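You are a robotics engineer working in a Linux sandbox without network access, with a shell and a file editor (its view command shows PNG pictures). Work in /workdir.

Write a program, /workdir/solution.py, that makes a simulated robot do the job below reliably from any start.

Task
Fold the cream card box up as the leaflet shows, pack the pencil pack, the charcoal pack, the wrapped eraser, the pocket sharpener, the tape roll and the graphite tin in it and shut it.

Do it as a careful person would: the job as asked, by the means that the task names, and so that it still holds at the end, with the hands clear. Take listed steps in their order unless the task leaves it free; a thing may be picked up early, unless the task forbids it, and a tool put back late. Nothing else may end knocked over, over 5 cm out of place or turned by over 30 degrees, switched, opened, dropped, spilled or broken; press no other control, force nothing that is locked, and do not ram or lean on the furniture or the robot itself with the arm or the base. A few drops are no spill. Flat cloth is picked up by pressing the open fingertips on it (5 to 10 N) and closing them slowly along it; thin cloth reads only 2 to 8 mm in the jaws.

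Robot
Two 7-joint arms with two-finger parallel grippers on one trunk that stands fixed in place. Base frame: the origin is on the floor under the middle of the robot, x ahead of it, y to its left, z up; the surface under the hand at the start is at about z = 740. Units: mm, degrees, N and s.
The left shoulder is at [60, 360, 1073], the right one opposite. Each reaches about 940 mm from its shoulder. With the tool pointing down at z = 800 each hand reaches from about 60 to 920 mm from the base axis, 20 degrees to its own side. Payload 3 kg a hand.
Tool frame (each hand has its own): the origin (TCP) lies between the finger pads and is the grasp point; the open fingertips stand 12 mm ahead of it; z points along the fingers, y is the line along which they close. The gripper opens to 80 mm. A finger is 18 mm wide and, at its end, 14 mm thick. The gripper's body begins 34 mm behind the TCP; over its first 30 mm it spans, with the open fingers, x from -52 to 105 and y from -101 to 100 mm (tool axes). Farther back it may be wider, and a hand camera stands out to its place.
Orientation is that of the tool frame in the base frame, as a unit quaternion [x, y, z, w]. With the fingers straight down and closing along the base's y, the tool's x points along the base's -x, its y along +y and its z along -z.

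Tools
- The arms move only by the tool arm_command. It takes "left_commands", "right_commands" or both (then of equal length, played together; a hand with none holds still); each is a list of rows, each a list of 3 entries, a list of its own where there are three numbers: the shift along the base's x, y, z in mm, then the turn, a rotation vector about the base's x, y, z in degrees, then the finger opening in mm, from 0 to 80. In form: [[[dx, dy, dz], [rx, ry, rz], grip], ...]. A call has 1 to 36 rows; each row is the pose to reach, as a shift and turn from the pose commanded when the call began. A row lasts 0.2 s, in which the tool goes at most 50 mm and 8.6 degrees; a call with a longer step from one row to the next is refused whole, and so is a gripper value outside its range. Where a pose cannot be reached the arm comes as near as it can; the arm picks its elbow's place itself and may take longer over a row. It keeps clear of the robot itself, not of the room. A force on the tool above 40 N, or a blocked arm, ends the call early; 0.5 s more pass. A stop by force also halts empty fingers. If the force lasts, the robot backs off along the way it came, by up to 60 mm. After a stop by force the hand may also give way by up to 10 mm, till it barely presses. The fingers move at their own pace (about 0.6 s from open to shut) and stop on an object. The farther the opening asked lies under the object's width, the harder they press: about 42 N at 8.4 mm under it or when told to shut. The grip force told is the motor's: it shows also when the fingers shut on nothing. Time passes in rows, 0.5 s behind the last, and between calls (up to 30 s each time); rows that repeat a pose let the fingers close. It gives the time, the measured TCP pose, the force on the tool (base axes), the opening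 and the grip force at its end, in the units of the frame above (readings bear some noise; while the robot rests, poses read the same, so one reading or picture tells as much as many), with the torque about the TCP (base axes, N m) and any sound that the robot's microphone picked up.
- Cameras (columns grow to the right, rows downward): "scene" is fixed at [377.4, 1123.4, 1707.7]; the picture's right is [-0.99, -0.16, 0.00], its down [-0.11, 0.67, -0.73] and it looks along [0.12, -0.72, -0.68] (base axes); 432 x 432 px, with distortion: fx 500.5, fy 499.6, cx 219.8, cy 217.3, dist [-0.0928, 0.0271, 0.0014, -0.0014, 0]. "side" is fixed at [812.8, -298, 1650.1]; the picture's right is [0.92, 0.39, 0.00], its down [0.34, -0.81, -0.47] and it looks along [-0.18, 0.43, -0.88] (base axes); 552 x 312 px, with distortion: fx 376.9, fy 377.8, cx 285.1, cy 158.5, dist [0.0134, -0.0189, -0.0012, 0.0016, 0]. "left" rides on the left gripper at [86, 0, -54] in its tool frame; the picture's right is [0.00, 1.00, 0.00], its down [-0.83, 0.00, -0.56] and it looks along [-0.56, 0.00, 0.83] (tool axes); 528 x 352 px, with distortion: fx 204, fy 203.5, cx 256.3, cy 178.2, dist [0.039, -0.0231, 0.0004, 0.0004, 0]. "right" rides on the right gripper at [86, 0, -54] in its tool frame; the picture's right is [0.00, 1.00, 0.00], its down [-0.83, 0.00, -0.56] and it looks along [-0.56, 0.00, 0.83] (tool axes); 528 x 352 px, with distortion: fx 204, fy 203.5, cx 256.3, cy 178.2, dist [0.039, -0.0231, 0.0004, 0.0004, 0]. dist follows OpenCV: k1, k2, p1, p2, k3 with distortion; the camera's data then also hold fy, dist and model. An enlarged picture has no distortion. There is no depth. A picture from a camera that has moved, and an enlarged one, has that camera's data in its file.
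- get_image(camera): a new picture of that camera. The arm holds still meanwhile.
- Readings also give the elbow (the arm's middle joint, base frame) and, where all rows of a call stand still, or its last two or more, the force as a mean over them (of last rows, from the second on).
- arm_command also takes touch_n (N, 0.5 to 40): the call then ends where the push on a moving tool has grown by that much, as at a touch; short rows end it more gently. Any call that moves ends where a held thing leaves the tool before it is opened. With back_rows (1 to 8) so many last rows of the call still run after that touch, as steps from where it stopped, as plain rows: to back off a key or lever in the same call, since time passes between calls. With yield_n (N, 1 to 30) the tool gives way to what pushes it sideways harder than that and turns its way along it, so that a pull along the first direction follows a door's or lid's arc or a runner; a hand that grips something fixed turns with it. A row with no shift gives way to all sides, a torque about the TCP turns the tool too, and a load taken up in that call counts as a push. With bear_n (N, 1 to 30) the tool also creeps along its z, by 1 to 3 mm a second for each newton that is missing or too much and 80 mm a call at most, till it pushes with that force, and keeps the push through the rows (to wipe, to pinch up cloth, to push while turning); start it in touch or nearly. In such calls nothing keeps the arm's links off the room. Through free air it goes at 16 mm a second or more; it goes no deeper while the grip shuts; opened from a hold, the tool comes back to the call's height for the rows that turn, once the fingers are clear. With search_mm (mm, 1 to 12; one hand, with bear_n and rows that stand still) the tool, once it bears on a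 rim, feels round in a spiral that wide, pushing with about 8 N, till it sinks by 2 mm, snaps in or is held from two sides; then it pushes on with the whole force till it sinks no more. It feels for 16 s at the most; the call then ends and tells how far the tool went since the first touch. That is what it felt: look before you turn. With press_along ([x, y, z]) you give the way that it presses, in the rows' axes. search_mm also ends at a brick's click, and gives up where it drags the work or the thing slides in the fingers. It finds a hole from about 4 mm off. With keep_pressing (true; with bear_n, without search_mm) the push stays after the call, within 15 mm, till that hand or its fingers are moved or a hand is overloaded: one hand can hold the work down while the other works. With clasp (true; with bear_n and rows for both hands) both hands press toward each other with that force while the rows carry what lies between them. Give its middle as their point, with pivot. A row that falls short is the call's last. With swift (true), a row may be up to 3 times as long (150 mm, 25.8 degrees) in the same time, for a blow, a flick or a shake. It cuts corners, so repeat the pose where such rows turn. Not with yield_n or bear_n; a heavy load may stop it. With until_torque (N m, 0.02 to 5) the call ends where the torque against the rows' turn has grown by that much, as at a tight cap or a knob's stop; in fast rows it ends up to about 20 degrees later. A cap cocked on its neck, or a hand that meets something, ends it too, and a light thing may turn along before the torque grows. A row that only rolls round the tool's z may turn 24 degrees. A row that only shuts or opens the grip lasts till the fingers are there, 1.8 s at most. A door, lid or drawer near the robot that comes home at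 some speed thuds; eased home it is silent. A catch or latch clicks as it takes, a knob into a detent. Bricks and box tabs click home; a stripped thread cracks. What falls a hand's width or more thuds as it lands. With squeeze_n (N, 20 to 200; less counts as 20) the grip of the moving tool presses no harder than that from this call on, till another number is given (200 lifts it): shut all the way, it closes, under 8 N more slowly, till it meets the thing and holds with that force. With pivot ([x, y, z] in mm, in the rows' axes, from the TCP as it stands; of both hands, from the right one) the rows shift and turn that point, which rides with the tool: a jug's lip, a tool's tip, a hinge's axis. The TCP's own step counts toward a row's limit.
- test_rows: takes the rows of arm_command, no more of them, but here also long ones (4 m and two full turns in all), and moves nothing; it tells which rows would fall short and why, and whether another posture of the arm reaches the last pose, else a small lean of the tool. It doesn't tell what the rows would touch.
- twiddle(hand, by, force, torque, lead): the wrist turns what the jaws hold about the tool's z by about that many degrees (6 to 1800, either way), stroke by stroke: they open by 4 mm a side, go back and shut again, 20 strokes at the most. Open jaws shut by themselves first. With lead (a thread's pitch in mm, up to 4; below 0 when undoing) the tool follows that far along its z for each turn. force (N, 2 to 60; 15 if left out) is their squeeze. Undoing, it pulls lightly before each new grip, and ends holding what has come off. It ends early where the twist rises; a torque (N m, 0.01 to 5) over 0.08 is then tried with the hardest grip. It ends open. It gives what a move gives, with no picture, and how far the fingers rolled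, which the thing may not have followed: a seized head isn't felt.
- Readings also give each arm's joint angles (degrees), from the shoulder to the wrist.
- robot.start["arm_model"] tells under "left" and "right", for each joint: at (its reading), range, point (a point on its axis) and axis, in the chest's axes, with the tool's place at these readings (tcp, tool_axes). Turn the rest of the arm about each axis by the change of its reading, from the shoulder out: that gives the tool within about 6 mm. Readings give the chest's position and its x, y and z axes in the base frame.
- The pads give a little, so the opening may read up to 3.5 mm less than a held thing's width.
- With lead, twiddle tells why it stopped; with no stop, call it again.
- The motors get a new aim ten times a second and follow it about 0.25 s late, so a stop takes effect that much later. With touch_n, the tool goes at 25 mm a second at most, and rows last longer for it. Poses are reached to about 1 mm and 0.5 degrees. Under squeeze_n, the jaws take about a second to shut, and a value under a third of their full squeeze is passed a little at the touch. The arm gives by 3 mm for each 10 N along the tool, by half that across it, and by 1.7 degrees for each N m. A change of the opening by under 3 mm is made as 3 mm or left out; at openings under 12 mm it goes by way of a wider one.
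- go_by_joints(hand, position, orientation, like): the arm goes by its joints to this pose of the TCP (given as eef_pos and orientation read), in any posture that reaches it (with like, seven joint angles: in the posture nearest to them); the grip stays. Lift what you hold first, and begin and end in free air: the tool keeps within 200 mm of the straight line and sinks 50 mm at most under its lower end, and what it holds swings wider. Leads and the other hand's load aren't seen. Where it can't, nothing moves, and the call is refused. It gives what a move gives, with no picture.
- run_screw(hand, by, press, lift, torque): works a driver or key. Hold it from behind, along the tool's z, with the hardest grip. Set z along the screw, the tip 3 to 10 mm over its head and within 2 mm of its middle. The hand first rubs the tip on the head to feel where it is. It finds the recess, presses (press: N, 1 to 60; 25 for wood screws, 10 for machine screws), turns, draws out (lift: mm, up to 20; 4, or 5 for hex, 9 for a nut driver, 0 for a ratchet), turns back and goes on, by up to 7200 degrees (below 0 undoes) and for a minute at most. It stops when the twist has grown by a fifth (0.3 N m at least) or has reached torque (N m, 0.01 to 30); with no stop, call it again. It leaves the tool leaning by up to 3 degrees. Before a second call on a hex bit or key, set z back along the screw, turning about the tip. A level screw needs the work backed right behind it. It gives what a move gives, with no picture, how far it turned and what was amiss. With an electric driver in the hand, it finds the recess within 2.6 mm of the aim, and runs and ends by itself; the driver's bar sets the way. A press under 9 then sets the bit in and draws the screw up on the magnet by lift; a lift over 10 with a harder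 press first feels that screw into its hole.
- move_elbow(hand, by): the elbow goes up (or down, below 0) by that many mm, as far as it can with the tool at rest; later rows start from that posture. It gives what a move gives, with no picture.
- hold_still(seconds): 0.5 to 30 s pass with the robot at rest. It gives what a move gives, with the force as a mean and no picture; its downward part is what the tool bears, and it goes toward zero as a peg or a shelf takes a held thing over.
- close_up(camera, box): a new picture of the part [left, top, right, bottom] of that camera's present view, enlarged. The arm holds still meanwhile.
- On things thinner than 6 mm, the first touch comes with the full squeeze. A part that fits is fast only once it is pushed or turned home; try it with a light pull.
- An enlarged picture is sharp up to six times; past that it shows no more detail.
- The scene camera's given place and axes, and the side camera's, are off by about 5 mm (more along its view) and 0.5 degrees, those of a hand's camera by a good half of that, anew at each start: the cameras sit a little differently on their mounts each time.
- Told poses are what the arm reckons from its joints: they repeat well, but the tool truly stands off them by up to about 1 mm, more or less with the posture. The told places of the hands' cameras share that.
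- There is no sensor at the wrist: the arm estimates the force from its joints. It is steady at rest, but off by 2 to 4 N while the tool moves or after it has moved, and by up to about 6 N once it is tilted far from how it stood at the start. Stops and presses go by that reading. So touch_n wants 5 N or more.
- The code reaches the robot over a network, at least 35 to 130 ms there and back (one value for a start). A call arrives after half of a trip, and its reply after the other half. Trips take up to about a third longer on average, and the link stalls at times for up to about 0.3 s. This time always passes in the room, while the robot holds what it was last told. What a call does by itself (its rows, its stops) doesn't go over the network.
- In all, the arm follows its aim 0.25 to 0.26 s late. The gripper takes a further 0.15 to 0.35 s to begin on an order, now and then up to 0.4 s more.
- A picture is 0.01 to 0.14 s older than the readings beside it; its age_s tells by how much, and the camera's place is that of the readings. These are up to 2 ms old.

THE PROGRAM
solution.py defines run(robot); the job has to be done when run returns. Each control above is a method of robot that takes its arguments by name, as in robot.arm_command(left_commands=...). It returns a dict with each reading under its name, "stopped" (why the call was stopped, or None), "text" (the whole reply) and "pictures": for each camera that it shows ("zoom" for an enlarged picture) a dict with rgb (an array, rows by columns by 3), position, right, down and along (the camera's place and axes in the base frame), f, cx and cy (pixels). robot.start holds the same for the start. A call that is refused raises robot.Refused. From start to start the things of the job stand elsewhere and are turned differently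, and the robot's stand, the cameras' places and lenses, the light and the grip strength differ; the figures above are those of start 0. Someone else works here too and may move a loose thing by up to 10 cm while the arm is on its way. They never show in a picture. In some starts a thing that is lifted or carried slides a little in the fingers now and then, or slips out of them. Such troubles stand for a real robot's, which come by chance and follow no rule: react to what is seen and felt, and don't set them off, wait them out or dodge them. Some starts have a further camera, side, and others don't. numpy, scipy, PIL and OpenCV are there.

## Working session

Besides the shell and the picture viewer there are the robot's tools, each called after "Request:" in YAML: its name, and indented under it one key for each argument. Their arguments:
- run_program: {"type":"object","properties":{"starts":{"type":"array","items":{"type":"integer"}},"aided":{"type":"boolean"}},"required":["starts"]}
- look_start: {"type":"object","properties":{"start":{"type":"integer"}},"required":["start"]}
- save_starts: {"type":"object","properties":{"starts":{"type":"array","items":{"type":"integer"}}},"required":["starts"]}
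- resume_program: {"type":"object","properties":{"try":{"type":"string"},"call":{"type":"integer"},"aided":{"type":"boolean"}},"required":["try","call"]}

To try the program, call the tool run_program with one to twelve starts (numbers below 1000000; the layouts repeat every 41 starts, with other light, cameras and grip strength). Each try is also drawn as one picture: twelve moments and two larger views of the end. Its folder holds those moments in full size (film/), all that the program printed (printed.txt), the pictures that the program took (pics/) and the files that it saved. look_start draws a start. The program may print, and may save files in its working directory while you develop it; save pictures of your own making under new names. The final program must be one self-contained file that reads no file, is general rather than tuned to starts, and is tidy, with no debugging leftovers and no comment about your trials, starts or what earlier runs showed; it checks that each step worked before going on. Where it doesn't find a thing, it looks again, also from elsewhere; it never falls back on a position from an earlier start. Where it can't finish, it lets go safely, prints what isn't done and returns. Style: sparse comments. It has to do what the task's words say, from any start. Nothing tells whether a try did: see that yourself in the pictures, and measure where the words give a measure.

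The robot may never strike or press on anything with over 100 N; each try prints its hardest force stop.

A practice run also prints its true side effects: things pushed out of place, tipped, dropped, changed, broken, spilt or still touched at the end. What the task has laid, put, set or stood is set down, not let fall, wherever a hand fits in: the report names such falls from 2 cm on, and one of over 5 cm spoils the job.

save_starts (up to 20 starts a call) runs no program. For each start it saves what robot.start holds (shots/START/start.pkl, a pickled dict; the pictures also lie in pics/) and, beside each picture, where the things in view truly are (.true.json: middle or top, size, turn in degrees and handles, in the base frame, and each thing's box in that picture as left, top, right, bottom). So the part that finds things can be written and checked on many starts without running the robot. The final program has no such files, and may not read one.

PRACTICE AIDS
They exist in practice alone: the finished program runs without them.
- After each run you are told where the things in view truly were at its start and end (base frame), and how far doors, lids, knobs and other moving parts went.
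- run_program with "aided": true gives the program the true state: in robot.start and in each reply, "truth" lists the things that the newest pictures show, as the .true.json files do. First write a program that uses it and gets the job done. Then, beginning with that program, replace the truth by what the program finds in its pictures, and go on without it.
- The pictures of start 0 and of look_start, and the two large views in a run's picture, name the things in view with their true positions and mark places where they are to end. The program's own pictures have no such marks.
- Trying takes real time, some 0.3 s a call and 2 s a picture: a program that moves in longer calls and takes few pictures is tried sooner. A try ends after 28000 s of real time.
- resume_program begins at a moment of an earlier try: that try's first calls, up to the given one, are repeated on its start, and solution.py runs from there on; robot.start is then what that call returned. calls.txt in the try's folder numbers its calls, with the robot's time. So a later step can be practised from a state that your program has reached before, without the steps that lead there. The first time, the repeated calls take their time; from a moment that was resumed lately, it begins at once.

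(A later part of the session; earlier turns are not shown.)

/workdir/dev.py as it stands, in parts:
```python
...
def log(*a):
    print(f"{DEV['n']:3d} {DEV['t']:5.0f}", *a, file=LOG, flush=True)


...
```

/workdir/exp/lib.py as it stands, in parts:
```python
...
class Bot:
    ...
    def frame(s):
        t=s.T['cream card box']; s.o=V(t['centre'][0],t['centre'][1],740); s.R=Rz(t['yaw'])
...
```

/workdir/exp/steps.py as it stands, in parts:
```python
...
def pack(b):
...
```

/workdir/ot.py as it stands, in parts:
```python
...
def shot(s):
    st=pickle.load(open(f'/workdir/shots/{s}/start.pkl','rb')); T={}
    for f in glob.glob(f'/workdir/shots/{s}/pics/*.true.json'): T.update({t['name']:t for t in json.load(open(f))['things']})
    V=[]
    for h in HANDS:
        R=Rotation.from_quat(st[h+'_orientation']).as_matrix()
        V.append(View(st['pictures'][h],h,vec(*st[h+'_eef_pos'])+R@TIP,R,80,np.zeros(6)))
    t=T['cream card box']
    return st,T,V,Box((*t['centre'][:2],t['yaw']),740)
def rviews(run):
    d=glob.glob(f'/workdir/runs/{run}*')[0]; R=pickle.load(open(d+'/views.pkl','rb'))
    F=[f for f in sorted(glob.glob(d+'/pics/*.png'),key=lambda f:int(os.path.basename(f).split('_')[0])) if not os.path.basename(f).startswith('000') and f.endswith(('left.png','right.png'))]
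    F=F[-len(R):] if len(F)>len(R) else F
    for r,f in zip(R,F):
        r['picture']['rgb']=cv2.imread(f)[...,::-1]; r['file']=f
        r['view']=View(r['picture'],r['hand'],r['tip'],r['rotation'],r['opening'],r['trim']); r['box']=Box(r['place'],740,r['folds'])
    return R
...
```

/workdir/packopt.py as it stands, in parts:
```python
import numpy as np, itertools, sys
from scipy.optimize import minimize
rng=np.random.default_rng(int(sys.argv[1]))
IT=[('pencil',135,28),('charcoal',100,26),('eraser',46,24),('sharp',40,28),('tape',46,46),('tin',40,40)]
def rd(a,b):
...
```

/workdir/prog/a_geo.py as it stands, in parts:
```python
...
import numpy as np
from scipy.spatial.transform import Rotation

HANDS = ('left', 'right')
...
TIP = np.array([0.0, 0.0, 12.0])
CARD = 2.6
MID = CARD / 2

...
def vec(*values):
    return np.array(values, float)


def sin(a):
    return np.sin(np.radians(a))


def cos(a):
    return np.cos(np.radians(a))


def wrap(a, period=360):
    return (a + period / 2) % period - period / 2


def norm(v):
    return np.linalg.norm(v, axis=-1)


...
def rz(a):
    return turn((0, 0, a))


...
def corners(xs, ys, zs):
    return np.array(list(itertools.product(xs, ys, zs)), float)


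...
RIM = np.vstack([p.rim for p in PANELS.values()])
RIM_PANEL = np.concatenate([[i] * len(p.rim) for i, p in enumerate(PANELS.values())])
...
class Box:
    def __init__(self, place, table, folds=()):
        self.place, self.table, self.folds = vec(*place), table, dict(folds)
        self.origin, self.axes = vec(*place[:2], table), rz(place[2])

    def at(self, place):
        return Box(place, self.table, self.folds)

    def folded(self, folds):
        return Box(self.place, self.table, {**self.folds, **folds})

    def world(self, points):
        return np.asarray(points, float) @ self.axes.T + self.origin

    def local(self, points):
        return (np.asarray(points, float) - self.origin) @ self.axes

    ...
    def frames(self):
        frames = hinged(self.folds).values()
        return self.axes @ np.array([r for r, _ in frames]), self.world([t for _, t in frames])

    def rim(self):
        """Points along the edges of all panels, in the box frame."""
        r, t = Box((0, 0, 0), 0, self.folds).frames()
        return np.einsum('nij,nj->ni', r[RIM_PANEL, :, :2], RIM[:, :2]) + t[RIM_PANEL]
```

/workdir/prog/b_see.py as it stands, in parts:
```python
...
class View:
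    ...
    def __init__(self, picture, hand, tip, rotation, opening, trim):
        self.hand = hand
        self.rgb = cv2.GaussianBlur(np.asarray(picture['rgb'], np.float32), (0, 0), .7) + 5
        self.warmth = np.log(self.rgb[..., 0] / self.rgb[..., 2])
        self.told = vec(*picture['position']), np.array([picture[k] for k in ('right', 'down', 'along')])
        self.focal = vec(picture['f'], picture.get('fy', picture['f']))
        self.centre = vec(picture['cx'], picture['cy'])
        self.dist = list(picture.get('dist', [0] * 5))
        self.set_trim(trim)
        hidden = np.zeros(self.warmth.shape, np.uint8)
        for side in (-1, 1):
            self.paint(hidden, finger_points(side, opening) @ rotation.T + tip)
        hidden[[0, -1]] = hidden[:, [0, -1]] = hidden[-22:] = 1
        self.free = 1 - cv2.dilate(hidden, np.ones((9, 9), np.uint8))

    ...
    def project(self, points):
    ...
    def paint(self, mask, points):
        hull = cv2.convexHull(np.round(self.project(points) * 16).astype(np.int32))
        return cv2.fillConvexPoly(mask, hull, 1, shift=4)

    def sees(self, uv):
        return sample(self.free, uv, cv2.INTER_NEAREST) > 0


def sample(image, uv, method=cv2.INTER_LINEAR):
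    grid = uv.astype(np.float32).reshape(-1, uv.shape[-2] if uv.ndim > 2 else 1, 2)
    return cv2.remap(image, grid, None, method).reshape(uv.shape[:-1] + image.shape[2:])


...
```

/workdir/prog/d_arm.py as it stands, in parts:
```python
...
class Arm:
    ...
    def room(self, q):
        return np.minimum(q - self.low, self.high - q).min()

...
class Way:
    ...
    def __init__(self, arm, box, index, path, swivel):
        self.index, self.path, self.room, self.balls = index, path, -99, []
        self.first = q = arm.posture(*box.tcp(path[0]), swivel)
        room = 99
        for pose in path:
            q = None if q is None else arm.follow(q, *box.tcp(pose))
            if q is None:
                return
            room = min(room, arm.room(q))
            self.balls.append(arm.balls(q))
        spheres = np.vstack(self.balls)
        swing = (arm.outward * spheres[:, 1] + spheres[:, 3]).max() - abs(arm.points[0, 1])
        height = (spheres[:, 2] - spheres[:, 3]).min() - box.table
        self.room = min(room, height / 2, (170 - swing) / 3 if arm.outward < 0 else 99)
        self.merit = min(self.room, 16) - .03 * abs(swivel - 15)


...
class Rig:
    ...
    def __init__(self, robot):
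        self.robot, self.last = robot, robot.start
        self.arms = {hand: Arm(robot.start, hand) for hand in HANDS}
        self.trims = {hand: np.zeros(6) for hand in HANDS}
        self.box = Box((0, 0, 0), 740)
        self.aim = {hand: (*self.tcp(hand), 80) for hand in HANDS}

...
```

View /tmp/m.png

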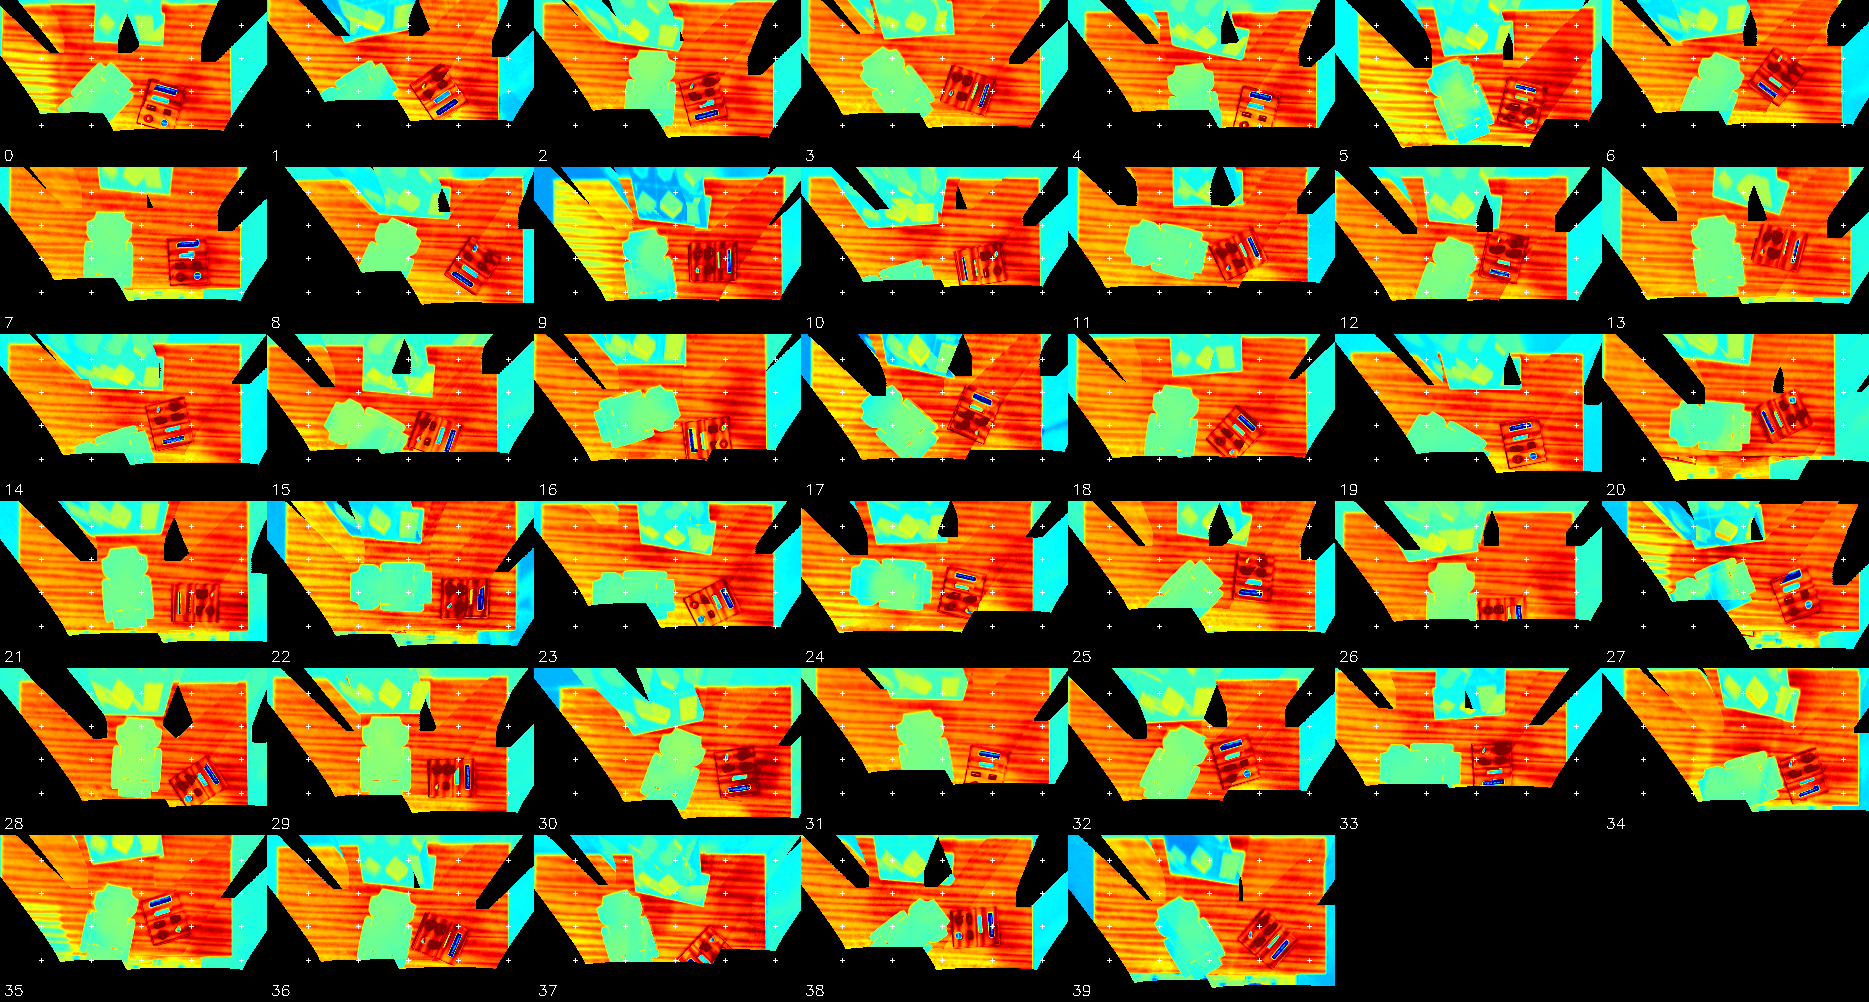

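```bash
cd /workdir && python3 - <<'E'
s=open('prog/a_geo.py').read()
s=s.replace("from scipy.spatial.transform import Rotation\n","from scipy.optimize import minimize\nfrom scipy.spatial.transform import Rotation\n")
s=s.replace("CARD = 2.6\n","TABLE = 740\nCARD = 2.6\n")
s=s.replace("""    def __init__(self, place, table, folds=()):
        self.place, self.table, self.folds = vec(*place), table, dict(folds)
        self.origin, self.axes = vec(*place[:2], table), rz(place[2])

    def at(self, place):
        return Box(place, self.table, self.folds)

    def folded(self, folds):
        return Box(self.place, self.table, {**self.folds, **folds})
""","""    def __init__(self, place, folds=()):
        self.place, self.folds = vec(*place), dict(folds)
        self.origin, self.axes = vec(*place[:2], TABLE), rz(place[2])

    def at(self, place):
        return Box(place, self.folds)

    def folded(self, folds):
        return Box(self.place, {**self.folds, **folds})
""")
s=s.replace("""        r, t = Box((0, 0, 0), 0, self.folds).frames()
        return np.einsum('nij,nj->ni', r[RIM_PANEL, :, :2], RIM[:, :2]) + t[RIM_PANEL]
""","""        r, t = self.frames()
        return np.einsum('nij,nj->ni', r[RIM_PANEL, :, :2], RIM[:, :2]) + t[RIM_PANEL]
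""").replace('Points along the edges of all panels, in the box frame.','Points along the edges of all panels, in the base frame.')
open('prog/a_geo.py','w').write(s)
s=open('prog/d_arm.py').read()
s=s.replace("box.table","TABLE").replace("Box((0, 0, 0), 740)","Box((0, 0, 0))")
open('prog/d_arm.py','w').write(s)
s=open('ot.py').read()
s=s.replace("t['yaw']),740)","t['yaw']))").replace("Box(r['place'],740,r['folds'])","Box(r['place'],r['folds'])")
open('ot.py','w').write(s)
s=open('prog/b_see.py').read()
s=s.replace("""    def sees(self, uv):""","""    def on_level(self, uv, z):
        ray = np.append((uv - self.centre) / self.focal, 1) @ self.axes
        return self.origin + ray * (z - self.origin[2]) / ray[2]

    def sees(self, uv):""")
s=s.replace("""        self.warmth = np.log(self.rgb[..., 0] / self.rgb[..., 2])
""","""        self.warmth = np.log(self.rgb[..., 0] / self.rgb[..., 2])
        self.tint = np.log(self.rgb[..., :2] / self.rgb[..., 1:])
""")
open('prog/b_see.py','w').write(s)
E
cat > prog/c_find.py <<'E'
# ---------------------------------------------------------------- the goods and the table

class Good:
    """A thing to pack. Its colour is a test on red/green, green/blue and brightness (logs, against the wood's)."""

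    def __init__(self, name, size, spot, grip, colour):
        self.name, self.size, self.spot, self.grip, self.colour = name, vec(*size), vec(*spot), grip, colour
        self.round = size[0] == size[1]
        if self.round:
            outline = [(cos(a), sin(a)) for a in range(0, 360, 20)]
        else:
            outline = [(1, 1), (-1, 1), (-1, -1), (1, -1)]
        self.shape = np.array([(x / 2, y / 2, z) for x, y in outline for z in (0, 1)]) * self.size

    def points(self, place):
        """Its corners at a place (x, y, z of its underside, turn)."""
        return self.shape @ rz(place[3]).T + place[:3]


GOODS = [
    Good('pencil pack', (135, 28, 17), (0, 44, 0), 0, lambda r, g, v: (g < -.55) & (r < -.1) & (v < -.3)),
    Good('charcoal pack', (100, 26, 17), (0, 44, 17), 0, lambda r, g, v: (v < -.6) & (g < -.1) & (g > -.6) & (abs(r + .2) < .25)),
    Good('wrapped eraser', (46, 24, 16), (-38, -40, 0), 90, lambda r, g, v: (g + r / 2 > .42) & (r > .1) & (r < .65) & (v > -.7)),
    Good('pocket sharpener', (40, 28, 20), (38, -38, 0), 90, lambda r, g, v: r - g / 2 > .55),
    Good('tape roll', (44, 44, 18), (-38, 1, 0), 90, lambda r, g, v: (g - 2 * r > .28) & (r > -.4) & (g > .05)),
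    Good('graphite tin', (40, 40, 19), (38, 3, 0), 90, lambda r, g, v: (r < -.5) & (g > -.25)),
]


def wood_tint(view):
    low, high = np.percentile(view.warmth[view.free > 0], (60, 85))
    return np.median(view.tint[(view.warmth > low) & (view.warmth < high)], 0)


def outline_match(view, good, place, hull):
    model = cv2.convexHull(view.project(good.points(place)).astype(np.float32))
    shared = cv2.intersectConvexConvex(model, hull)[0]
    return shared / (cv2.contourArea(model) + cv2.contourArea(hull) - shared)


def find_good(good, view, wood, floor):
    """The places at which this picture shows the thing, as (match, place), best first."""
    value = np.log(view.rgb.sum(-1))
    mask = good.colour(*np.moveaxis(view.tint - wood, -1, 0), value - np.median(value)) & (view.free > 0)
    mask = cv2.morphologyEx(mask.astype(np.uint8), cv2.MORPH_CLOSE, np.ones((3, 3), np.uint8))
    found = []
    for blob in cv2.findContours(mask, cv2.RETR_EXTERNAL, cv2.CHAIN_APPROX_SIMPLE)[0]:
        hull = cv2.convexHull((blob + corners((-.5, .5), (-.5, .5), [0])[:, :2]).reshape(-1, 2).astype(np.float32))
        middle = view.on_level(vec(*cv2.minAreaRect(hull)[0]), TABLE + 12)
        pixel = norm(middle - view.origin) / view.focal[0]
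        if not (.3 < cv2.contourArea(hull) * pixel ** 2 / good.size[:2].prod() < 6 and pixel < 3.5
                and (middle - view.origin) @ view.axes[2] > 0):
            continue
        z = floor(middle)

        def miss(x):
            return -outline_match(view, good, vec(x[0], x[1], z, x[2]), hull)

        x = min((vec(*middle[:2], a) for a in range(0, 180, 15)), key=miss)
        fit = minimize(miss, x, method='Nelder-Mead',
                       options={'initial_simplex': x + 4 * np.eye(4, 3), 'xatol': .2, 'fatol': .002})
        place = vec(*fit.x[:2], z, fit.x[2])
        whole = view.sees(view.project(good.points(place))).all()
        found.append((-fit.fun - .25 * (not whole), place))
    return sorted(found, key=lambda f: -f[0])


class Surround:
    """Where the tray, the table's near edge and tall things such as the leaflet and the wall are."""
    CELL = 5.
    XS, YS = np.arange(150, 1200, CELL), np.arange(-800, 900, CELL)

    def __init__(self, views, woods, box, places):
        self.tray = Box((0, 0, places[0][3]))
        goods = self.tray.local(np.vstack([good.points(place) for good, place in zip(GOODS, places)]))
        low, high = goods.min(0), goods.max(0)
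        self.tray = self.tray.at((*self.tray.world((low + high) / 2)[:2], places[0][3]))
        self.half = (high - low)[:2] / 2 + (46, 29)

        grid = corners(self.XS, self.YS, [TABLE]).reshape(len(self.XS), -1, 3)
        own = np.zeros(grid.shape[:2], np.uint8)
        cv2.fillConvexPoly(own, cv2.convexHull(self.cells(box.rim()).astype(np.int32)), 1)
        own = cv2.dilate(own, np.ones((5, 5), np.uint8)) | (self.off_tray(grid) < 10)
        warmth, steps = np.full(own.shape, -np.inf), np.zeros((len(own) - 2, own.shape[1]))
        for view in views:
            uv = view.project(grid)
            seen = view.sees(uv) & (own == 0)
            warmth = np.maximum(warmth, np.where(seen, sample(view.warmth, uv) - woods[view.hand].sum(), -np.inf))
            colour = np.log(sample(view.rgb, uv))
            steps = np.maximum(steps, norm(colour[2:] - colour[:-2]) * (seen[2:] & seen[:-2]))
        near = self.XS[1:-1] < box.place[0]
        self.edge = self.XS[1:-1][np.minimum(steps[near][:, abs(self.YS - 100) < 550], .2).mean(1).argmax()]
        tall = np.isfinite(warmth) & (warmth < -.36) & (grid[..., 0] > self.edge + 20)
        tall = cv2.morphologyEx(tall.astype(np.uint8), cv2.MORPH_OPEN, np.ones((5, 5), np.uint8))
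        self.room = cv2.distanceTransform(1 - tall, cv2.DIST_L2, 5) * self.CELL

    def cells(self, points):
        return (points[..., 1::-1] - (self.YS[0], self.XS[0])) / self.CELL

    def off_tray(self, points):
        beyond = abs(self.tray.local(points)[..., :2]) - self.half
        return norm(np.maximum(beyond, 0)) + np.minimum(beyond.max(-1), 0)

    def off_tall(self, points):
        """The leaflet leans away from the robot, so high points have more room."""
        below = points - np.outer(points[:, 2] - TABLE, (.3, 0, 0))
        return sample(self.room, np.clip(self.cells(below), 0, (len(self.YS) - 1, len(self.XS) - 1))) - self.CELL

    def clearance(self, points):
        return np.minimum(self.off_tall(points), np.maximum(self.off_tray(points), points[:, 2] - TABLE - 26)).min()


E
cat > t_.py <<'E'
from ot import *
E={g.name:[] for g in GOODS}
for s in range(40):
    st,T,V,box=shot(s); v=V[1]; w=wood_tint(v); line=[]; t=time.time()
    for g in GOODS:
        if g.name not in T: line.append('  ?  '); continue
        tr=T[g.name]; p=vec(*tr['centre'][:2],745,tr['yaw']); whole=v.sees(v.project(g.points(p))).all()
        f=find_good(g,v,w,lambda p:745)
        if not f: line.append(('MISS' if whole else ' -- ')); continue
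        m,q=f[0]; e=norm((q-p)[:2]); a=0 if g.round else wrap(q[3]-p[3],180)
        line.append(f"{'' if whole else '*'}{m:.2f}/{f[1][0] if len(f)>1 else 0:.2f} {e:3.0f} {a:3.0f}")
    print(s,' | '.join(f'{x:18s}' for x in line),round(time.time()-t,1))
E
python3 t_.py
```

```text
0 0.83/0.00   3   0  | 0.94/0.70   1   1  | 0.90/0.00   1   1  | 0.89/0.00   1   2  | 0.93/0.00   2   0  | 0.85/0.00   2   0  0.1
1 0.97/0.00   2  -0  | 0.94/0.57   2  -0  | 0.91/0.00   1  -1  | 0.92/0.00   2   2  | 0.93/0.85  97   0  | 0.83/0.00   4   0  0.1
2 0.88/0.00   3  -0  | 0.85/0.69   3  -2  | 0.94/0.00   3  -1  | 0.83/0.00   2  11  | 0.91/0.90   2   0  | 0.72/0.00   5   0  0.1
3 0.93/0.00   1   1  | 0.88/0.74   1   2  | 0.86/0.00   3   4  | 0.85/0.00   1  -0  | 0.93/0.69   3   0  | 0.78/0.00   2   0  0.1
4 0.87/0.00   4   0  | 0.94/0.79   5   0  | 0.83/0.00   3  -1  | 0.91/0.00   3  -0  | *0.43/0.00   7   0 |  --                0.1
5 0.90/0.00   3  -1  | 0.94/0.71   4   0  | 0.82/0.00   4   0  | 0.91/0.00   3   1  | *0.34/0.00   4   0 |  --                0.1
6 0.94/0.00   5   0  | 0.91/0.00   6   0  | 0.85/0.00   3   7  | 0.87/0.00   3  -4  | 0.93/0.87  97   0  | 0.77/0.00   4   0  0.1
7 0.89/0.00   5  -0  | 0.92/0.70   2  -2  | 0.83/0.00   3  -6  | 0.93/0.00   2  -4  | 0.97/0.85  97   0  | 0.89/0.00   2   0  0.1
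8 0.95/0.00   3  -0  | 0.93/0.42   4  -0  | 0.89/0.00   3   3  | 0.89/0.00   2  -3  | 0.96/0.86  96   0  | 0.79/0.00   3   0  0.1
9 0.89/0.00   2  -2  | 0.90/0.65   1   1  | 0.93/0.00   4  -0  | 0.85/0.00   2   6  | 0.91/0.87   4   0  | 0.79/0.00   2   0  0.1
10 0.87/0.00   6   1  | 0.89/0.34   6   2  | 0.94/0.00   6   1  | 0.85/0.00   5   4  | 0.94/0.85  93   0  | 0.81/0.00   5   0  0.1
11 0.92/0.00   3   0  | 0.92/0.63   4   1  | 0.88/0.00   1   2  | 0.87/0.00   2   3  | 0.92/0.67   3   0  | 0.76/0.00   3   0  0.1
12 0.91/0.00   4  -1  | 0.88/0.20   4  -3  | 0.95/0.00   2   1  | 0.84/0.00   2  -9  | 0.94/0.92  97   0  | 0.72/0.00   5   0  0.1
13 0.91/0.00   4   0  | 0.85/0.75   6   2  | 0.83/0.00   3  -0  | 0.87/0.00   5   9  | *0.94/0.13  91   0 | 0.78/0.00   7   0  0.1
14 0.90/0.00   2   0  | 0.88/0.70   2   1  | 0.93/0.00   2  -3  | 0.84/0.00   2   7  | 0.93/0.88  97   0  | 0.72/0.00   3   0  0.1
15 *0.66/0.00   4   0 | 0.96/0.00   2   1  | 0.93/0.00   1   1  | 0.86/0.00   2   5  | 0.93/0.58   1   0  | 0.79/0.00   3   0  0.1
16 *0.52/0.00  19  -0 | *0.64/0.43  10   1 | *0.36/0.00  10  -5 | 0.90/0.00   8  -1  | 0.90/0.90   6   0  | 0.82/0.00   8   0  0.1
17 0.90/0.00   6  -1  | 0.86/0.79   6   2  | 0.81/0.00   7   2  | 0.94/0.00   4   2  | 0.94/0.85  92   0  | 0.89/0.00   6   0  0.1
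18 0.86/0.00   5   0  | 0.94/0.67   4   1  | 0.89/0.00   3   1  | 0.91/0.00   4  -0  | 0.94/0.48   3   0  | *0.68/0.00   9   0 0.1
19 0.84/0.00   1  -2  | 0.90/0.73   2  -0  | 0.85/0.00   1  -2  | 0.86/0.00   2  -0  | 0.93/0.64   1   0  | 0.83/0.00   1   0  0.1
20 0.77/0.00   3   3  | 0.80/0.19   4   2  | 0.90/0.00   8  -2  | 0.83/0.00   7   2  | 0.95/0.91  89   0  | 0.71/0.00   4   0  0.1
21 0.74/0.00   3   5  | 0.75/0.28   3   6  | 0.93/0.00   3  -1  | 0.78/0.00   3  12  | 0.93/0.90  93   0  | 0.69/0.00   2   0  0.1
22 0.88/0.00   7  -1  | 0.82/0.19  10  -3  | 0.85/0.00   6  -5  | 0.92/0.00   6   1  | 0.96/0.89  92   0  | 0.83/0.00   7   0  0.1
23 0.87/0.00   2  -2  | 0.94/0.70   3  -0  | 0.90/0.00   4  -0  | 0.88/0.00   3   1  | 0.94/0.44   3   0  | 0.74/0.00   3   0  0.1
24 0.89/0.00   5  -1  | 0.92/-0.15   5   1 | 0.82/0.00   7  -0  | 0.91/0.00   3   1  | 0.67/0.00   2   0  | *0.12/0.00  14   0 0.1
25 0.84/0.00   1  -1  | 0.79/0.76   2  -3  | 0.93/0.00   3  -0  | 0.80/0.00   2  21  | 0.95/0.90  96   0  | 0.66/0.00   2   0  0.1
26 *0.33/0.00  52  -0 | *0.23/-0.08  27  14 | 0.58/0.13   5  -4  |  --                | 0.94/0.00   3   0  |  --                0.1
27 0.75/0.00  10   0  | 0.81/0.67   8   1  | 0.74/0.00   4  10  | 0.85/0.00   4 -14  | 0.96/0.86 100   0  | 0.79/0.00   6   0  0.1
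28 0.90/0.00   2  -1  | 0.90/0.67   4  -0  | 0.78/0.00   1   2  | 0.83/0.00   1   3  | 0.97/0.60   3   0  | 0.70/0.00   3   0  0.1
29 0.89/0.00   4  -0  | 0.92/0.68   3   1  | 0.91/0.00   1   0  | 0.83/0.00   2  10  | 0.93/0.80   1   0  | 0.75/0.00   5   0  0.1
30 0.87/0.00   3  -0  | 0.81/0.38   0   1  | 0.82/0.00   1   9  | 0.85/0.00   3   6  | 0.94/0.86  97   0  | 0.72/0.00   1   0  0.1
31 0.86/0.00   1  -1  | 0.93/0.72   3  -0  | 0.81/0.00   3  -0  | 0.91/0.00   3   0  | *-0.12/0.00  28   0 |  --                0.1
32 0.78/0.00   7   1  | 0.80/0.00   6  -0  | 0.88/0.00   7  -2  | 0.87/0.00   5   2  | 0.93/0.85   5   0  | 0.83/0.00   4   0  0.1
33 0.98/0.00   2   1  | 0.97/0.00   2   1  | 0.91/0.00   2  -1  | 0.85/0.00   3  -2  | 0.91/0.82  98   0  | 0.78/0.00   5   0  0.1
34 0.92/0.00   3  -1  | 0.94/0.70   4  -1  | 0.78/0.00   6 -12  | 0.86/0.00   4   7  | 0.94/0.88  98   0  | 0.71/0.00   6   0  0.1
35 0.68/0.00   9  -1  | 0.68/0.27   7  -0  | 0.78/0.00   8  -1  | 0.80/0.00   6  -3  | 0.95/0.90   5   0  | 0.72/0.00   6   0  0.1
36 0.97/0.00   5  -0  | 0.92/0.66   3   0  | 0.87/0.00   3   2  | 0.87/0.00   3  -2  | 0.88/0.73   2   0  | 0.79/0.00   3   0  0.1
37  --                | *0.51/0.33 645  45 |  --                | *0.43/0.00   5  -1 | *0.65/-0.05  93   0 | 0.92/0.00   4   0  0.1
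38 0.84/0.00   6  -1  | 0.84/0.82   7   2  | 0.89/0.00   3   2  | 0.81/0.00   3   9  | 0.95/0.85   2   0  | 0.73/0.00   6   0  0.1
39 0.88/0.00   5   1  | 0.82/0.65   2   4  | 0.91/0.00   4   0  | 0.90/0.00   3   0  | 0.92/0.84  98   0  | 0.74/0.00   0   0  0.1
```

```bash
cd /workdir && cat > t_.py <<'E'
from ot import *
np.set_printoptions(precision=2)
S={g.name:[] for g in GOODS}; ims=[]
for s in range(40):
    st,T,V,box=shot(s); v=V[1]; w=wood_tint(v); val=np.log(v.rgb.sum(-1)); val-=np.median(val)
    row=[]
    for g in GOODS:
        tr=T.get(g.name)
        if not tr: continue
        p=vec(*tr['centre'][:2],745,tr['yaw'])
        if not v.sees(v.project(g.points(p))).all(): continue
        f=[q for m,q in find_good(g,v,w,lambda p:745) if norm((q-p)[:2])<12]
        if f: p=f[0]
        m=v.paint(np.zeros(v.warmth.shape,np.uint8),g.points(p)); m=cv2.erode(m,np.ones((3,3),np.uint8))>0
        S[g.name].append([*np.median(v.tint[m]-w,0),np.median(val[m])])
for n,a in S.items(): print(n,len(a),np.percentile(a,(0,10,50,90,100),axis=0).T.round(2).tolist())
R=rviews('058_start34')
im=cv2.imread(glob.glob('runs/048*/pics/271_right.png')[0]); im2=cv2.imread(glob.glob('runs/048*/pics/203_right.png')[0])
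grid([cv2.resize(i,None,fx=1.5,fy=1.5,interpolation=cv2.INTER_CUBIC) for i in (im2,im)],2)
E
python3 t_.py
```

```text
pencil pack 36 [[-0.33, -0.26, -0.24, -0.2, -0.19], [-0.83, -0.75, -0.69, -0.62, -0.55], [-1.1, -1.0, -0.75, -0.54, -0.45]]
charcoal pack 37 [[-0.18, -0.17, -0.16, -0.12, -0.1], [-0.38, -0.35, -0.32, -0.3, -0.27], [-1.05, -0.95, -0.79, -0.61, -0.42]]
wrapped eraser 38 [[0.2, 0.22, 0.27, 0.31, 0.34], [0.27, 0.33, 0.44, 0.54, 0.61], [-0.33, -0.28, -0.15, -0.02, 0.01]]
pocket sharpener 38 [[0.74, 0.84, 0.99, 1.09, 1.26], [-0.31, -0.27, -0.22, -0.12, -0.09], [-0.82, -0.63, -0.51, -0.4, -0.35]]
tape roll 35 [[-0.1, -0.09, -0.06, -0.05, -0.03], [0.24, 0.26, 0.3, 0.37, 0.41], [-0.45, -0.32, -0.13, 0.06, 0.14]]
graphite tin 34 [[-0.93, -0.79, -0.71, -0.59, -0.53], [-0.02, 0.11, 0.2, 0.25, 0.31], [-0.78, -0.61, -0.49, -0.31, -0.17]]
```

View /tmp/m.png

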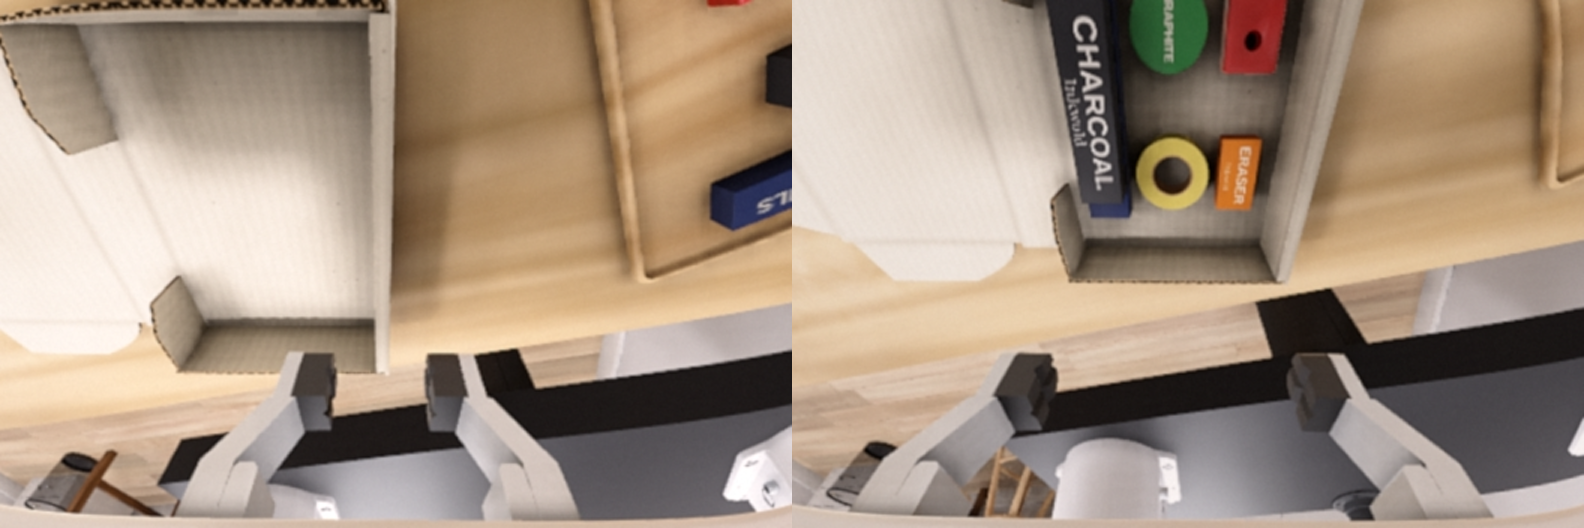

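```bash
cd /workdir && python3 - <<'E'
s=open('prog/c_find.py').read()
a=s.index('GOODS = ['); b=s.index('def wood_tint')
s=s[:a]+'''GOODS = [
    Good('pencil pack', (135, 28, 17), (0, 44, 0), 0,
         lambda r, g, v: -g / .45 * (r < -.05) * (v < -.2)),
    Good('charcoal pack', (100, 26, 17), (0, 44, 17), 0,
         lambda r, g, v: -v / .38 * (abs(g + .32) < .19) * (abs(r + .15) < .2)),
    Good('wrapped eraser', (46, 24, 16), (-38, -40, 0), 90,
         lambda r, g, v: (g + r / 2) / .3 * (abs(r - .37) < .27) * (v > -.8)),
    Good('pocket sharpener', (40, 28, 20), (38, -38, 0), 90,
         lambda r, g, v: (r - g / 2) / .4),
    Good('tape roll', (44, 44, 18), (-38, 1, 0), 90,
         lambda r, g, v: (g - 2 * r) / .2 * (r > -.3) * (g > .05)),
    Good('graphite tin', (40, 40, 19), (38, 3, 0), 90,
         lambda r, g, v: -r / .32 * (g > -.2)),
]


'''+s[b:]
s=s.replace('''"""A thing to pack. Its colour is a test on red/green, green/blue and brightness (logs, against the wood's)."""''','''"""A thing to pack. colour rates red/green, green/blue and brightness (logs, against the wood's): over 1 fits."""''')
a=s.index('def find_good'); b=s.index('class Surround')
s=s[:a]+'''def blobs(good, view, wood):
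    """Convex outlines of the patches that have the thing's colour."""
    value = np.log(view.rgb.sum(-1))
    colours = np.dstack([view.tint - wood, value - np.median(value)])
    strength = good.colour(*np.moveaxis(colours, -1, 0)) * view.free
    for level in (1, 1.35, 1.8, 2.5, 3.5):
        mask = cv2.morphologyEx((strength > level).astype(np.uint8), cv2.MORPH_CLOSE, np.ones((3, 3), np.uint8))
        for blob in cv2.findContours(mask, cv2.RETR_EXTERNAL, cv2.CHAIN_APPROX_SIMPLE)[0]:
            if cv2.contourArea(blob) > 50:
                inside = cv2.fillConvexPoly(mask * 0, cv2.convexHull(blob), 1) > 0
                if good.colour(*np.median(colours[inside], 0)) > 1:
                    yield cv2.convexHull(np.float32(blob + corners((-.5, .5), (-.5, .5), [0])[:, :2]).reshape(-1, 2))


def find_good(good, view, wood, floor):
    """The places at which this picture shows the thing, as (match, place), best first."""
    found = []
    for hull in blobs(good, view, wood):
        middle = view.on_level(vec(*cv2.minAreaRect(hull)[0]), TABLE + 12)
        pixel = (middle - view.origin) @ view.axes[2] / view.focal[0]
        if not (0 < pixel < 3.5 and .3 < cv2.contourArea(hull) * pixel ** 2 / good.size[:2].prod() < 5):
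            continue
        z = floor(middle)

        def miss(x):
            return -outline_match(view, good, vec(x[0], x[1], z, x[2]), hull)

        x = min((vec(*middle[:2], a) for a in range(0, 180, 15)), key=miss)
        fit = minimize(miss, x, method='Nelder-Mead',
                       options={'initial_simplex': x + 4 * np.eye(4, 3), 'xatol': .2, 'fatol': .002})
        place = vec(*fit.x[:2], z, fit.x[2])
        whole = view.sees(view.project(good.points(place))).all()
        found.append((-fit.fun - .25 * (not whole), place))
    return sorted(found, key=lambda f: -f[0])


'''+s[b:]
open('prog/c_find.py','w').write(s)
E
cat > t_.py <<'E'
from ot import *
for s in range(40):
    st,T,V,box=shot(s); v=V[1]; w=wood_tint(v); line=[]; t=time.time()
    for g in GOODS:
        if g.name not in T: line.append('  ?  '); continue
        tr=T[g.name]; p=vec(*tr['centre'][:2],745,tr['yaw']); whole=v.sees(v.project(g.points(p))).all()
        f=find_good(g,v,w,lambda p:745)
        if not f: line.append(('MISS' if whole else ' -- ')); continue
        m,q=f[0]; e=norm((q-p)[:2]); a=0 if g.round else wrap(q[3]-p[3],180)
        o=[x for x,r in f if norm((r-q)[:2])>30]
        line.append(f"{'' if whole else '*'}{m*100:.0f}/{o[0]*100 if o else 0:.0f} {e:.0f} {a:.0f}")
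    print(s,'|'.join(f'{x:12s}' for x in line),round(time.time()-t,1))
E
python3 t_.py
```

```text
0 89/0 1 0    |90/47 2 -1  |94/0 1 1    |95/0 1 1    |97/0 2 0    |97/0 1 0     0.2
1 98/0 2 0    |93/14 2 -1  |94/0 1 -1   |96/0 2 0    |91/0 1 0    |91/0 3 0     0.2
2 91/34 2 -1  |84/21 3 -2  |96/0 3 -1   |88/0 3 4    |97/0 2 0    |83/0 3 0     0.2
3 95/0 1 0    |86/6 1 2    |93/0 3 0    |92/0 3 -3   |96/0 3 0    |85/0 3 0     0.2
4 90/0 4 0    |94/79 5 0   |86/0 2 0    |94/0 4 1    |*45/0 6 0   | --          0.1
5 94/0 2 -0   |94/28 5 0   |82/0 7 -2   |93/0 2 1    |*35/0 5 0   | --          0.2
6 94/0 5 0    |88/-3 6 -1  |89/0 4 5    |91/0 3 -1   |95/0 4 0    |87/0 3 0     0.2
7 93/0 4 -0   |89/0 3 -0   |91/0 1 -4   |96/0 2 -2   |91/0 1 0    |96/0 1 0     0.2
8 94/33 3 -0  |94/22 3 -0  |93/0 2 0    |93/0 1 1    |93/0 1 0    |89/0 1 0     0.2
9 95/0 2 -0   |85/40 1 0   |93/0 4 -1   |90/0 3 5    |96/0 4 0    |88/0 3 0     0.2
10 90/0 8 2    |91/31 7 2   |96/0 5 -1   |93/0 6 1    |90/0 6 0    |89/0 6 0     0.2
11 95/0 3 0    |90/64 4 2   |96/14 2 0   |94/0 2 3    |97/0 2 0    |86/0 2 0     0.2
12 94/0 4 -1   |86/55 5 -3  |94/0 2 1    |90/0 2 -4   |95/0 2 0    |83/0 3 0     0.2
13 94/0 4 -0   |85/0 7 2    |91/0 3 0    |93/0 4 3    | --         |88/0 6 0     0.2
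14 94/0 3 -0   |86/31 2 0   |93/0 2 -4   |91/0 1 4    |95/0 2 0    |83/0 2 0     0.2
15 *70/0 3 0   |96/23 2 -0  |94/0 1 -0   |91/0 2 2    |96/0 0 0    |87/0 2 0     0.2
16 *55/0 19 -0 |*69/69 699 27|*60/0 9 -2  |91/0 8 -2   |97/0 7 0    |89/0 7 0     0.2
17 94/0 6 0    |93/34 8 1   |85/0 8 4    |95/0 4 2    |97/0 7 0    |93/0 6 0     0.2
18 91/0 5 0    |92/0 4 0    |91/16 3 1   |93/0 4 1    |98/0 3 0    |*91/0 4 0    0.2
19 89/0 1 -0   |87/58 1 -2  |90/0 1 -0   |92/0 1 -2   |96/0 1 0    |91/0 0 0     0.2
20 81/0 4 2    |80/27 3 3   |91/13 8 -1  |92/0 8 -1   |95/0 8 0    |85/0 5 0     0.2
21 78/0 3 4    |74/33 3 6   |95/0 3 -1   |85/0 3 9    |96/0 3 0    |80/0 2 0     0.2
22 91/0 7 -1   |80/26 10 -3 |90/26 7 1   |92/0 6 1    |95/0 6 0    |91/0 6 0     0.2
23 91/0 2 -2   |93/51 3 -0  |91/0 4 -2   |94/0 3 -1   |96/0 3 0    |88/0 3 0     0.2
24 93/0 5 -1   |93/30 6 1   |84/0 7 -0   |92/0 4 1    |92/0 3 0    |*15/0 12 0   0.2
25 89/0 2 -1   |79/0 2 -5   |92/0 3 1    |89/0 3 10   |95/0 2 0    |77/0 1 0     0.2
26 *40/0 51 0  |*36/9 29 0  |83/0 4 -2   | --         |98/0 3 0    | --          0.1
27 82/0 8 0    |80/71 9 1   |87/0 4 9    |92/0 5 -3   |95/29 3 0   |91/0 5 0     0.2
28 94/0 2 0    |90/21 1 -0  |94/17 4 0   |89/0 1 5    |97/0 4 0    |84/0 2 0     0.2
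29 94/0 4 0    |90/46 3 1   |96/20 2 1   |89/0 2 5    |96/0 1 0    |85/0 2 0     0.2
30 92/46 4 -0  |80/0 0 0    |87/0 1 -9   |93/0 4 -1   |94/0 3 0    |84/0 2 0     0.2
31 90/0 3 -1   |94/43 3 1   |86/0 2 -0   |93/0 2 2    | --         | --          0.1
32 84/0 6 -1   |82/25 6 -0  |95/0 6 -1   |93/0 5 -0   |97/0 6 0    |91/0 4 0     0.2
33 98/0 1 0    |96/0 3 0    |95/0 2 1    |89/0 3 -5   |94/0 2 0    |88/0 4 0     0.1
34 97/29 3 -0  |93/37 4 -1  |89/0 5 -3   |94/0 4 1    |95/0 4 0    |83/0 5 0     0.2
35 74/0 9 -1   |70/0 8 -1   |94/0 9 1    |86/0 5 -2   |95/0 6 0    |84/0 5 0     0.2
36 97/0 5 0    |90/41 3 2   |92/0 3 2    |93/0 3 -1   |95/0 3 0    |88/0 3 0     0.2
37  --         |*66/51 450 -59| --         |*46/0 5 1   | --         |98/0 5 0     0.1
38 90/0 6 -1   |84/48 7 2   |94/0 2 -0   |87/0 3 6    |95/0 3 0    |83/0 5 0     0.2
39 94/0 5 -0   |82/52 3 5   |90/0 5 -1   |92/0 4 3    |92/0 3 0    |89/0 2 0     0.2
```

```bash
cd /workdir && for r in 039 041 047; do echo "--- $r"; sed -n '/^def run/,$p' runs/$r*/solution.py | head -24; done; echo; cut -c1-210 runs/041*/log.txt | head -30;  cut -c1-210 runs/047*/log.txt | head -30
```

```text
--- 039
def run(robot):
    b=Bot(robot); X=28
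    for a,q in front_path(X):
        if a['wt']+a['iw']>85:
            b.move(right=q,v=5,hold=1); b.st(f"{a['wt']+a['iw']:.0f} {q[2]}")
    b.move(right=((X,-70.5,10.5),None,16),v=3,hold=3); b.st('16'); log(b.last['right_grip_width'],b.last['right_grasp_force'])
    b.move(right=((X,-73,10),None,0),hold=5); b.st('shut'); log(b.last['right_grip_width'],b.last['right_grasp_force'])
    b.move(right=(None,None,40),hold=3); b.st('open')
    b.move(right=((X,-73,150),),left=((-34,85,150),),v=25); b.st('up')
    b.move(left=((0,120,200),tool(180),80),right=((0,-120,200),tool(0),80)); b.pic('left'); b.pic('right'); b.pic('scene'); b.st('end')
--- 041
def run(robot):
    b=Bot(robot); X=28
    def S(t): b.st(t); log('      ',b.last['right_grip_width'],b.last['right_grasp_force'])
    S('0')
    b.move(right=(None,None,40),hold=3); b.st('open')
    b.move(right=((X,-73,150),),left=((-34,85,150),),v=25); b.st('up')
    b.move(left=((0,180,200),tool(180),80),right=((60,-20,150),tool(0),80)); b.pic('left'); b.pic('right'); b.pic('scene'); b.st('end')
--- 047
def run(robot):
    b=Bot(robot); b.sync('left'); b.sync('right'); b.strict=False
    def S(t): b.st(t); log('      ',b.last['right_grip_width'],b.last['right_grasp_force'])
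    b.move(left=((-34,85,10),),v=4); b.move(left=((-34,200,100),))
    p=b.local('right')[0]
    b.move(right=(p,None,0),hold=6,squeeze_n=20); S('sq20')
    for d in (3,6,9,12,15,17):
        b.move(right=(p-V(0,0,d),),v=2,hold=3); S(f'{d}')
        if b.F('right')[2]>31: break
    b.move(right=(p-V(0,0,3),),v=3,hold=1); S('back')
    b.move(right=(None,None,30),hold=3); S('open')
    b.move(right=((28,-73,70),),v=15); S('up')

138 0          L[-32.7  85.    4.5][-1.   3.3 28.3] R[ 27.8 -72.4  16.3][-1.1  0.6 -1.3] box[1.7 1.5 2. ]-0/0 iw=109.9 fw=90.0 wt=70.2 LB=86.2 RF=89.6 Rs=90.1 Ls=90.1
       9.2 26.4
139 open       L[-32.7  85.1   4.2][ 0.3 -2.   4.9] R[ 27.5 -72.5  16.4][ 2.1  0.7 -1.5] box[1.7 1.5 1. ]-0/0 iw=108.5 fw=89.7 wt=69.7 LB=86.2 RF=89.6 Rs=90.1 Ls=90.1
140 up         L[-30.6  86.7 160.8][ 1.  -1.7 -0.1] R[ 27.8 -73.6 149.4][ 0.6  0.5 -2.1] box[1.7 1.5 2. ]-0/0 wt=69.8 iw=108.4 fw=89.8 RF=89.6 LB=86.2 Rs=90.1 RB=86.0
144 end        L[  4.  181.7 210.6][ 0.7 -0.5  0.6] R[ 59.9 -20.4 149.6][-0.4  0.2  0. ] box[1.7 1.5 2. ]-0/0 wt=69.8 Rs=90.1 iw=108.4 fw=89.8 RB=86.0 LF=89.6 Ls=90.1
141 sq20       L[-34.1 200.5  99.6][ 0.4 -1.9  0.8] R[ 27.7 -72.7  16.3][ 0.9  0.1 -1.4] box[1.7 1.5 2. ]-0/0 iw=109.6 fw=90.0 wt=70.4 RF=89.6 Rs=90.1 Lw=0.2
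       9.2 21.8
142 3          L[-34.2 200.4  99.7][ 0.4 -1.9  0.8] R[ 27.9 -72.3  16.3][-0.2 -1.5  3.8] box[1.7 1.5 2. ]-0/0 iw=109.6 fw=90.0 wt=70.5 RF=89.6 Rs=90.1 Lw=0.2
       9.2 21.9
143 6          L[-34.3 200.4  99.7][ 0.4 -1.9  0.8] R[ 28.3 -71.5  16.2][ 0.2 -1.5  8.2] box[2.6 1.7 2. ]-0/0 iw=109.5 fw=90.0 wt=70.6 RF=89.6 Rs=90.1 Lw=0.2
       9.2 21.9
144 9          L[-34.4 200.2  99.9][ 0.4 -1.9  0.8] R[ 28.4 -71.3  16.2][-2.  -5.7 14.2] box[2.4 2.7 2. ]-0/0 iw=109.2 fw=90.0 wt=70.9 RF=89.6 Rs=90.1 Lw=0.2
       9.2 22.1
145 12         L[-34.4 200.2  99.9][ 0.3 -1.9  0.9] R[ 28.8 -70.8  15.8][-1.4 -5.3 17.9] box[2.4 2.7 2. ]-0/0 iw=104.7 fw=89.9 wt=75.6 RF=89.6 Rs=90.1 Lw=0.2
       9.5 22.7
   >> heard: click, click
146 15         L[-34.5 200.2 100. ][ 0.4 -1.9  0.8] R[ 28.8 -70.8  15.3][-2.7 -7.5 22.4] box[2.4 2.7 2. ]-0/0 iw=100.1 fw=90.4 wt=80.4 RF=89.8 Rs=90.1 Lw=0.2
       9.5 22.7
147 17         L[-34.5 200.2 100. ][ 0.3 -2.   0.7] R[ 29.  -70.   12.8][-2.  -5.4 21.7] box[2.1 3.7 2. ]-0/0 iw=99.8 fw=89.9 wt=80.7 RF=89.6 Rs=90.1 Lw=0.2
       9.5 22.9
148 back       L[-34.1 200.4  99.6][ 0.2 -2.   0.8] R[ 27.7 -72.6  12.6][ 0.7  1.  -0.8] box[0.7 1.2 2. ]-0/0 fw=89.6 iw=99.6 wt=80.9 RF=89.6 Rs=90.1 Lw=0.2
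       9.5 22.6
149 open       L[-34.1 200.5  99.6][ 0.2 -2.   0.7] R[ 27.7 -72.6  12.5][ 0.7  1.  -1. ] box[0.7 1.2 2. ]-0/0 fw=89.5 iw=98.5 wt=80.5 RF=89.6 Rs=90.1 Lw=0.2
       30.3 0.0
150 up         L[-34.1 200.5  99.5][ 0.2 -1.9  0.7] R[ 28.  -72.9  69.1][ 1.  -0.  -0.7] box[0.7 1.2 2. ]-0/0 wt=80.5 iw=98.5 fw=89.5 RF=89.6 Rs=90.1 Lw=0.2
       30.3 0.0
```

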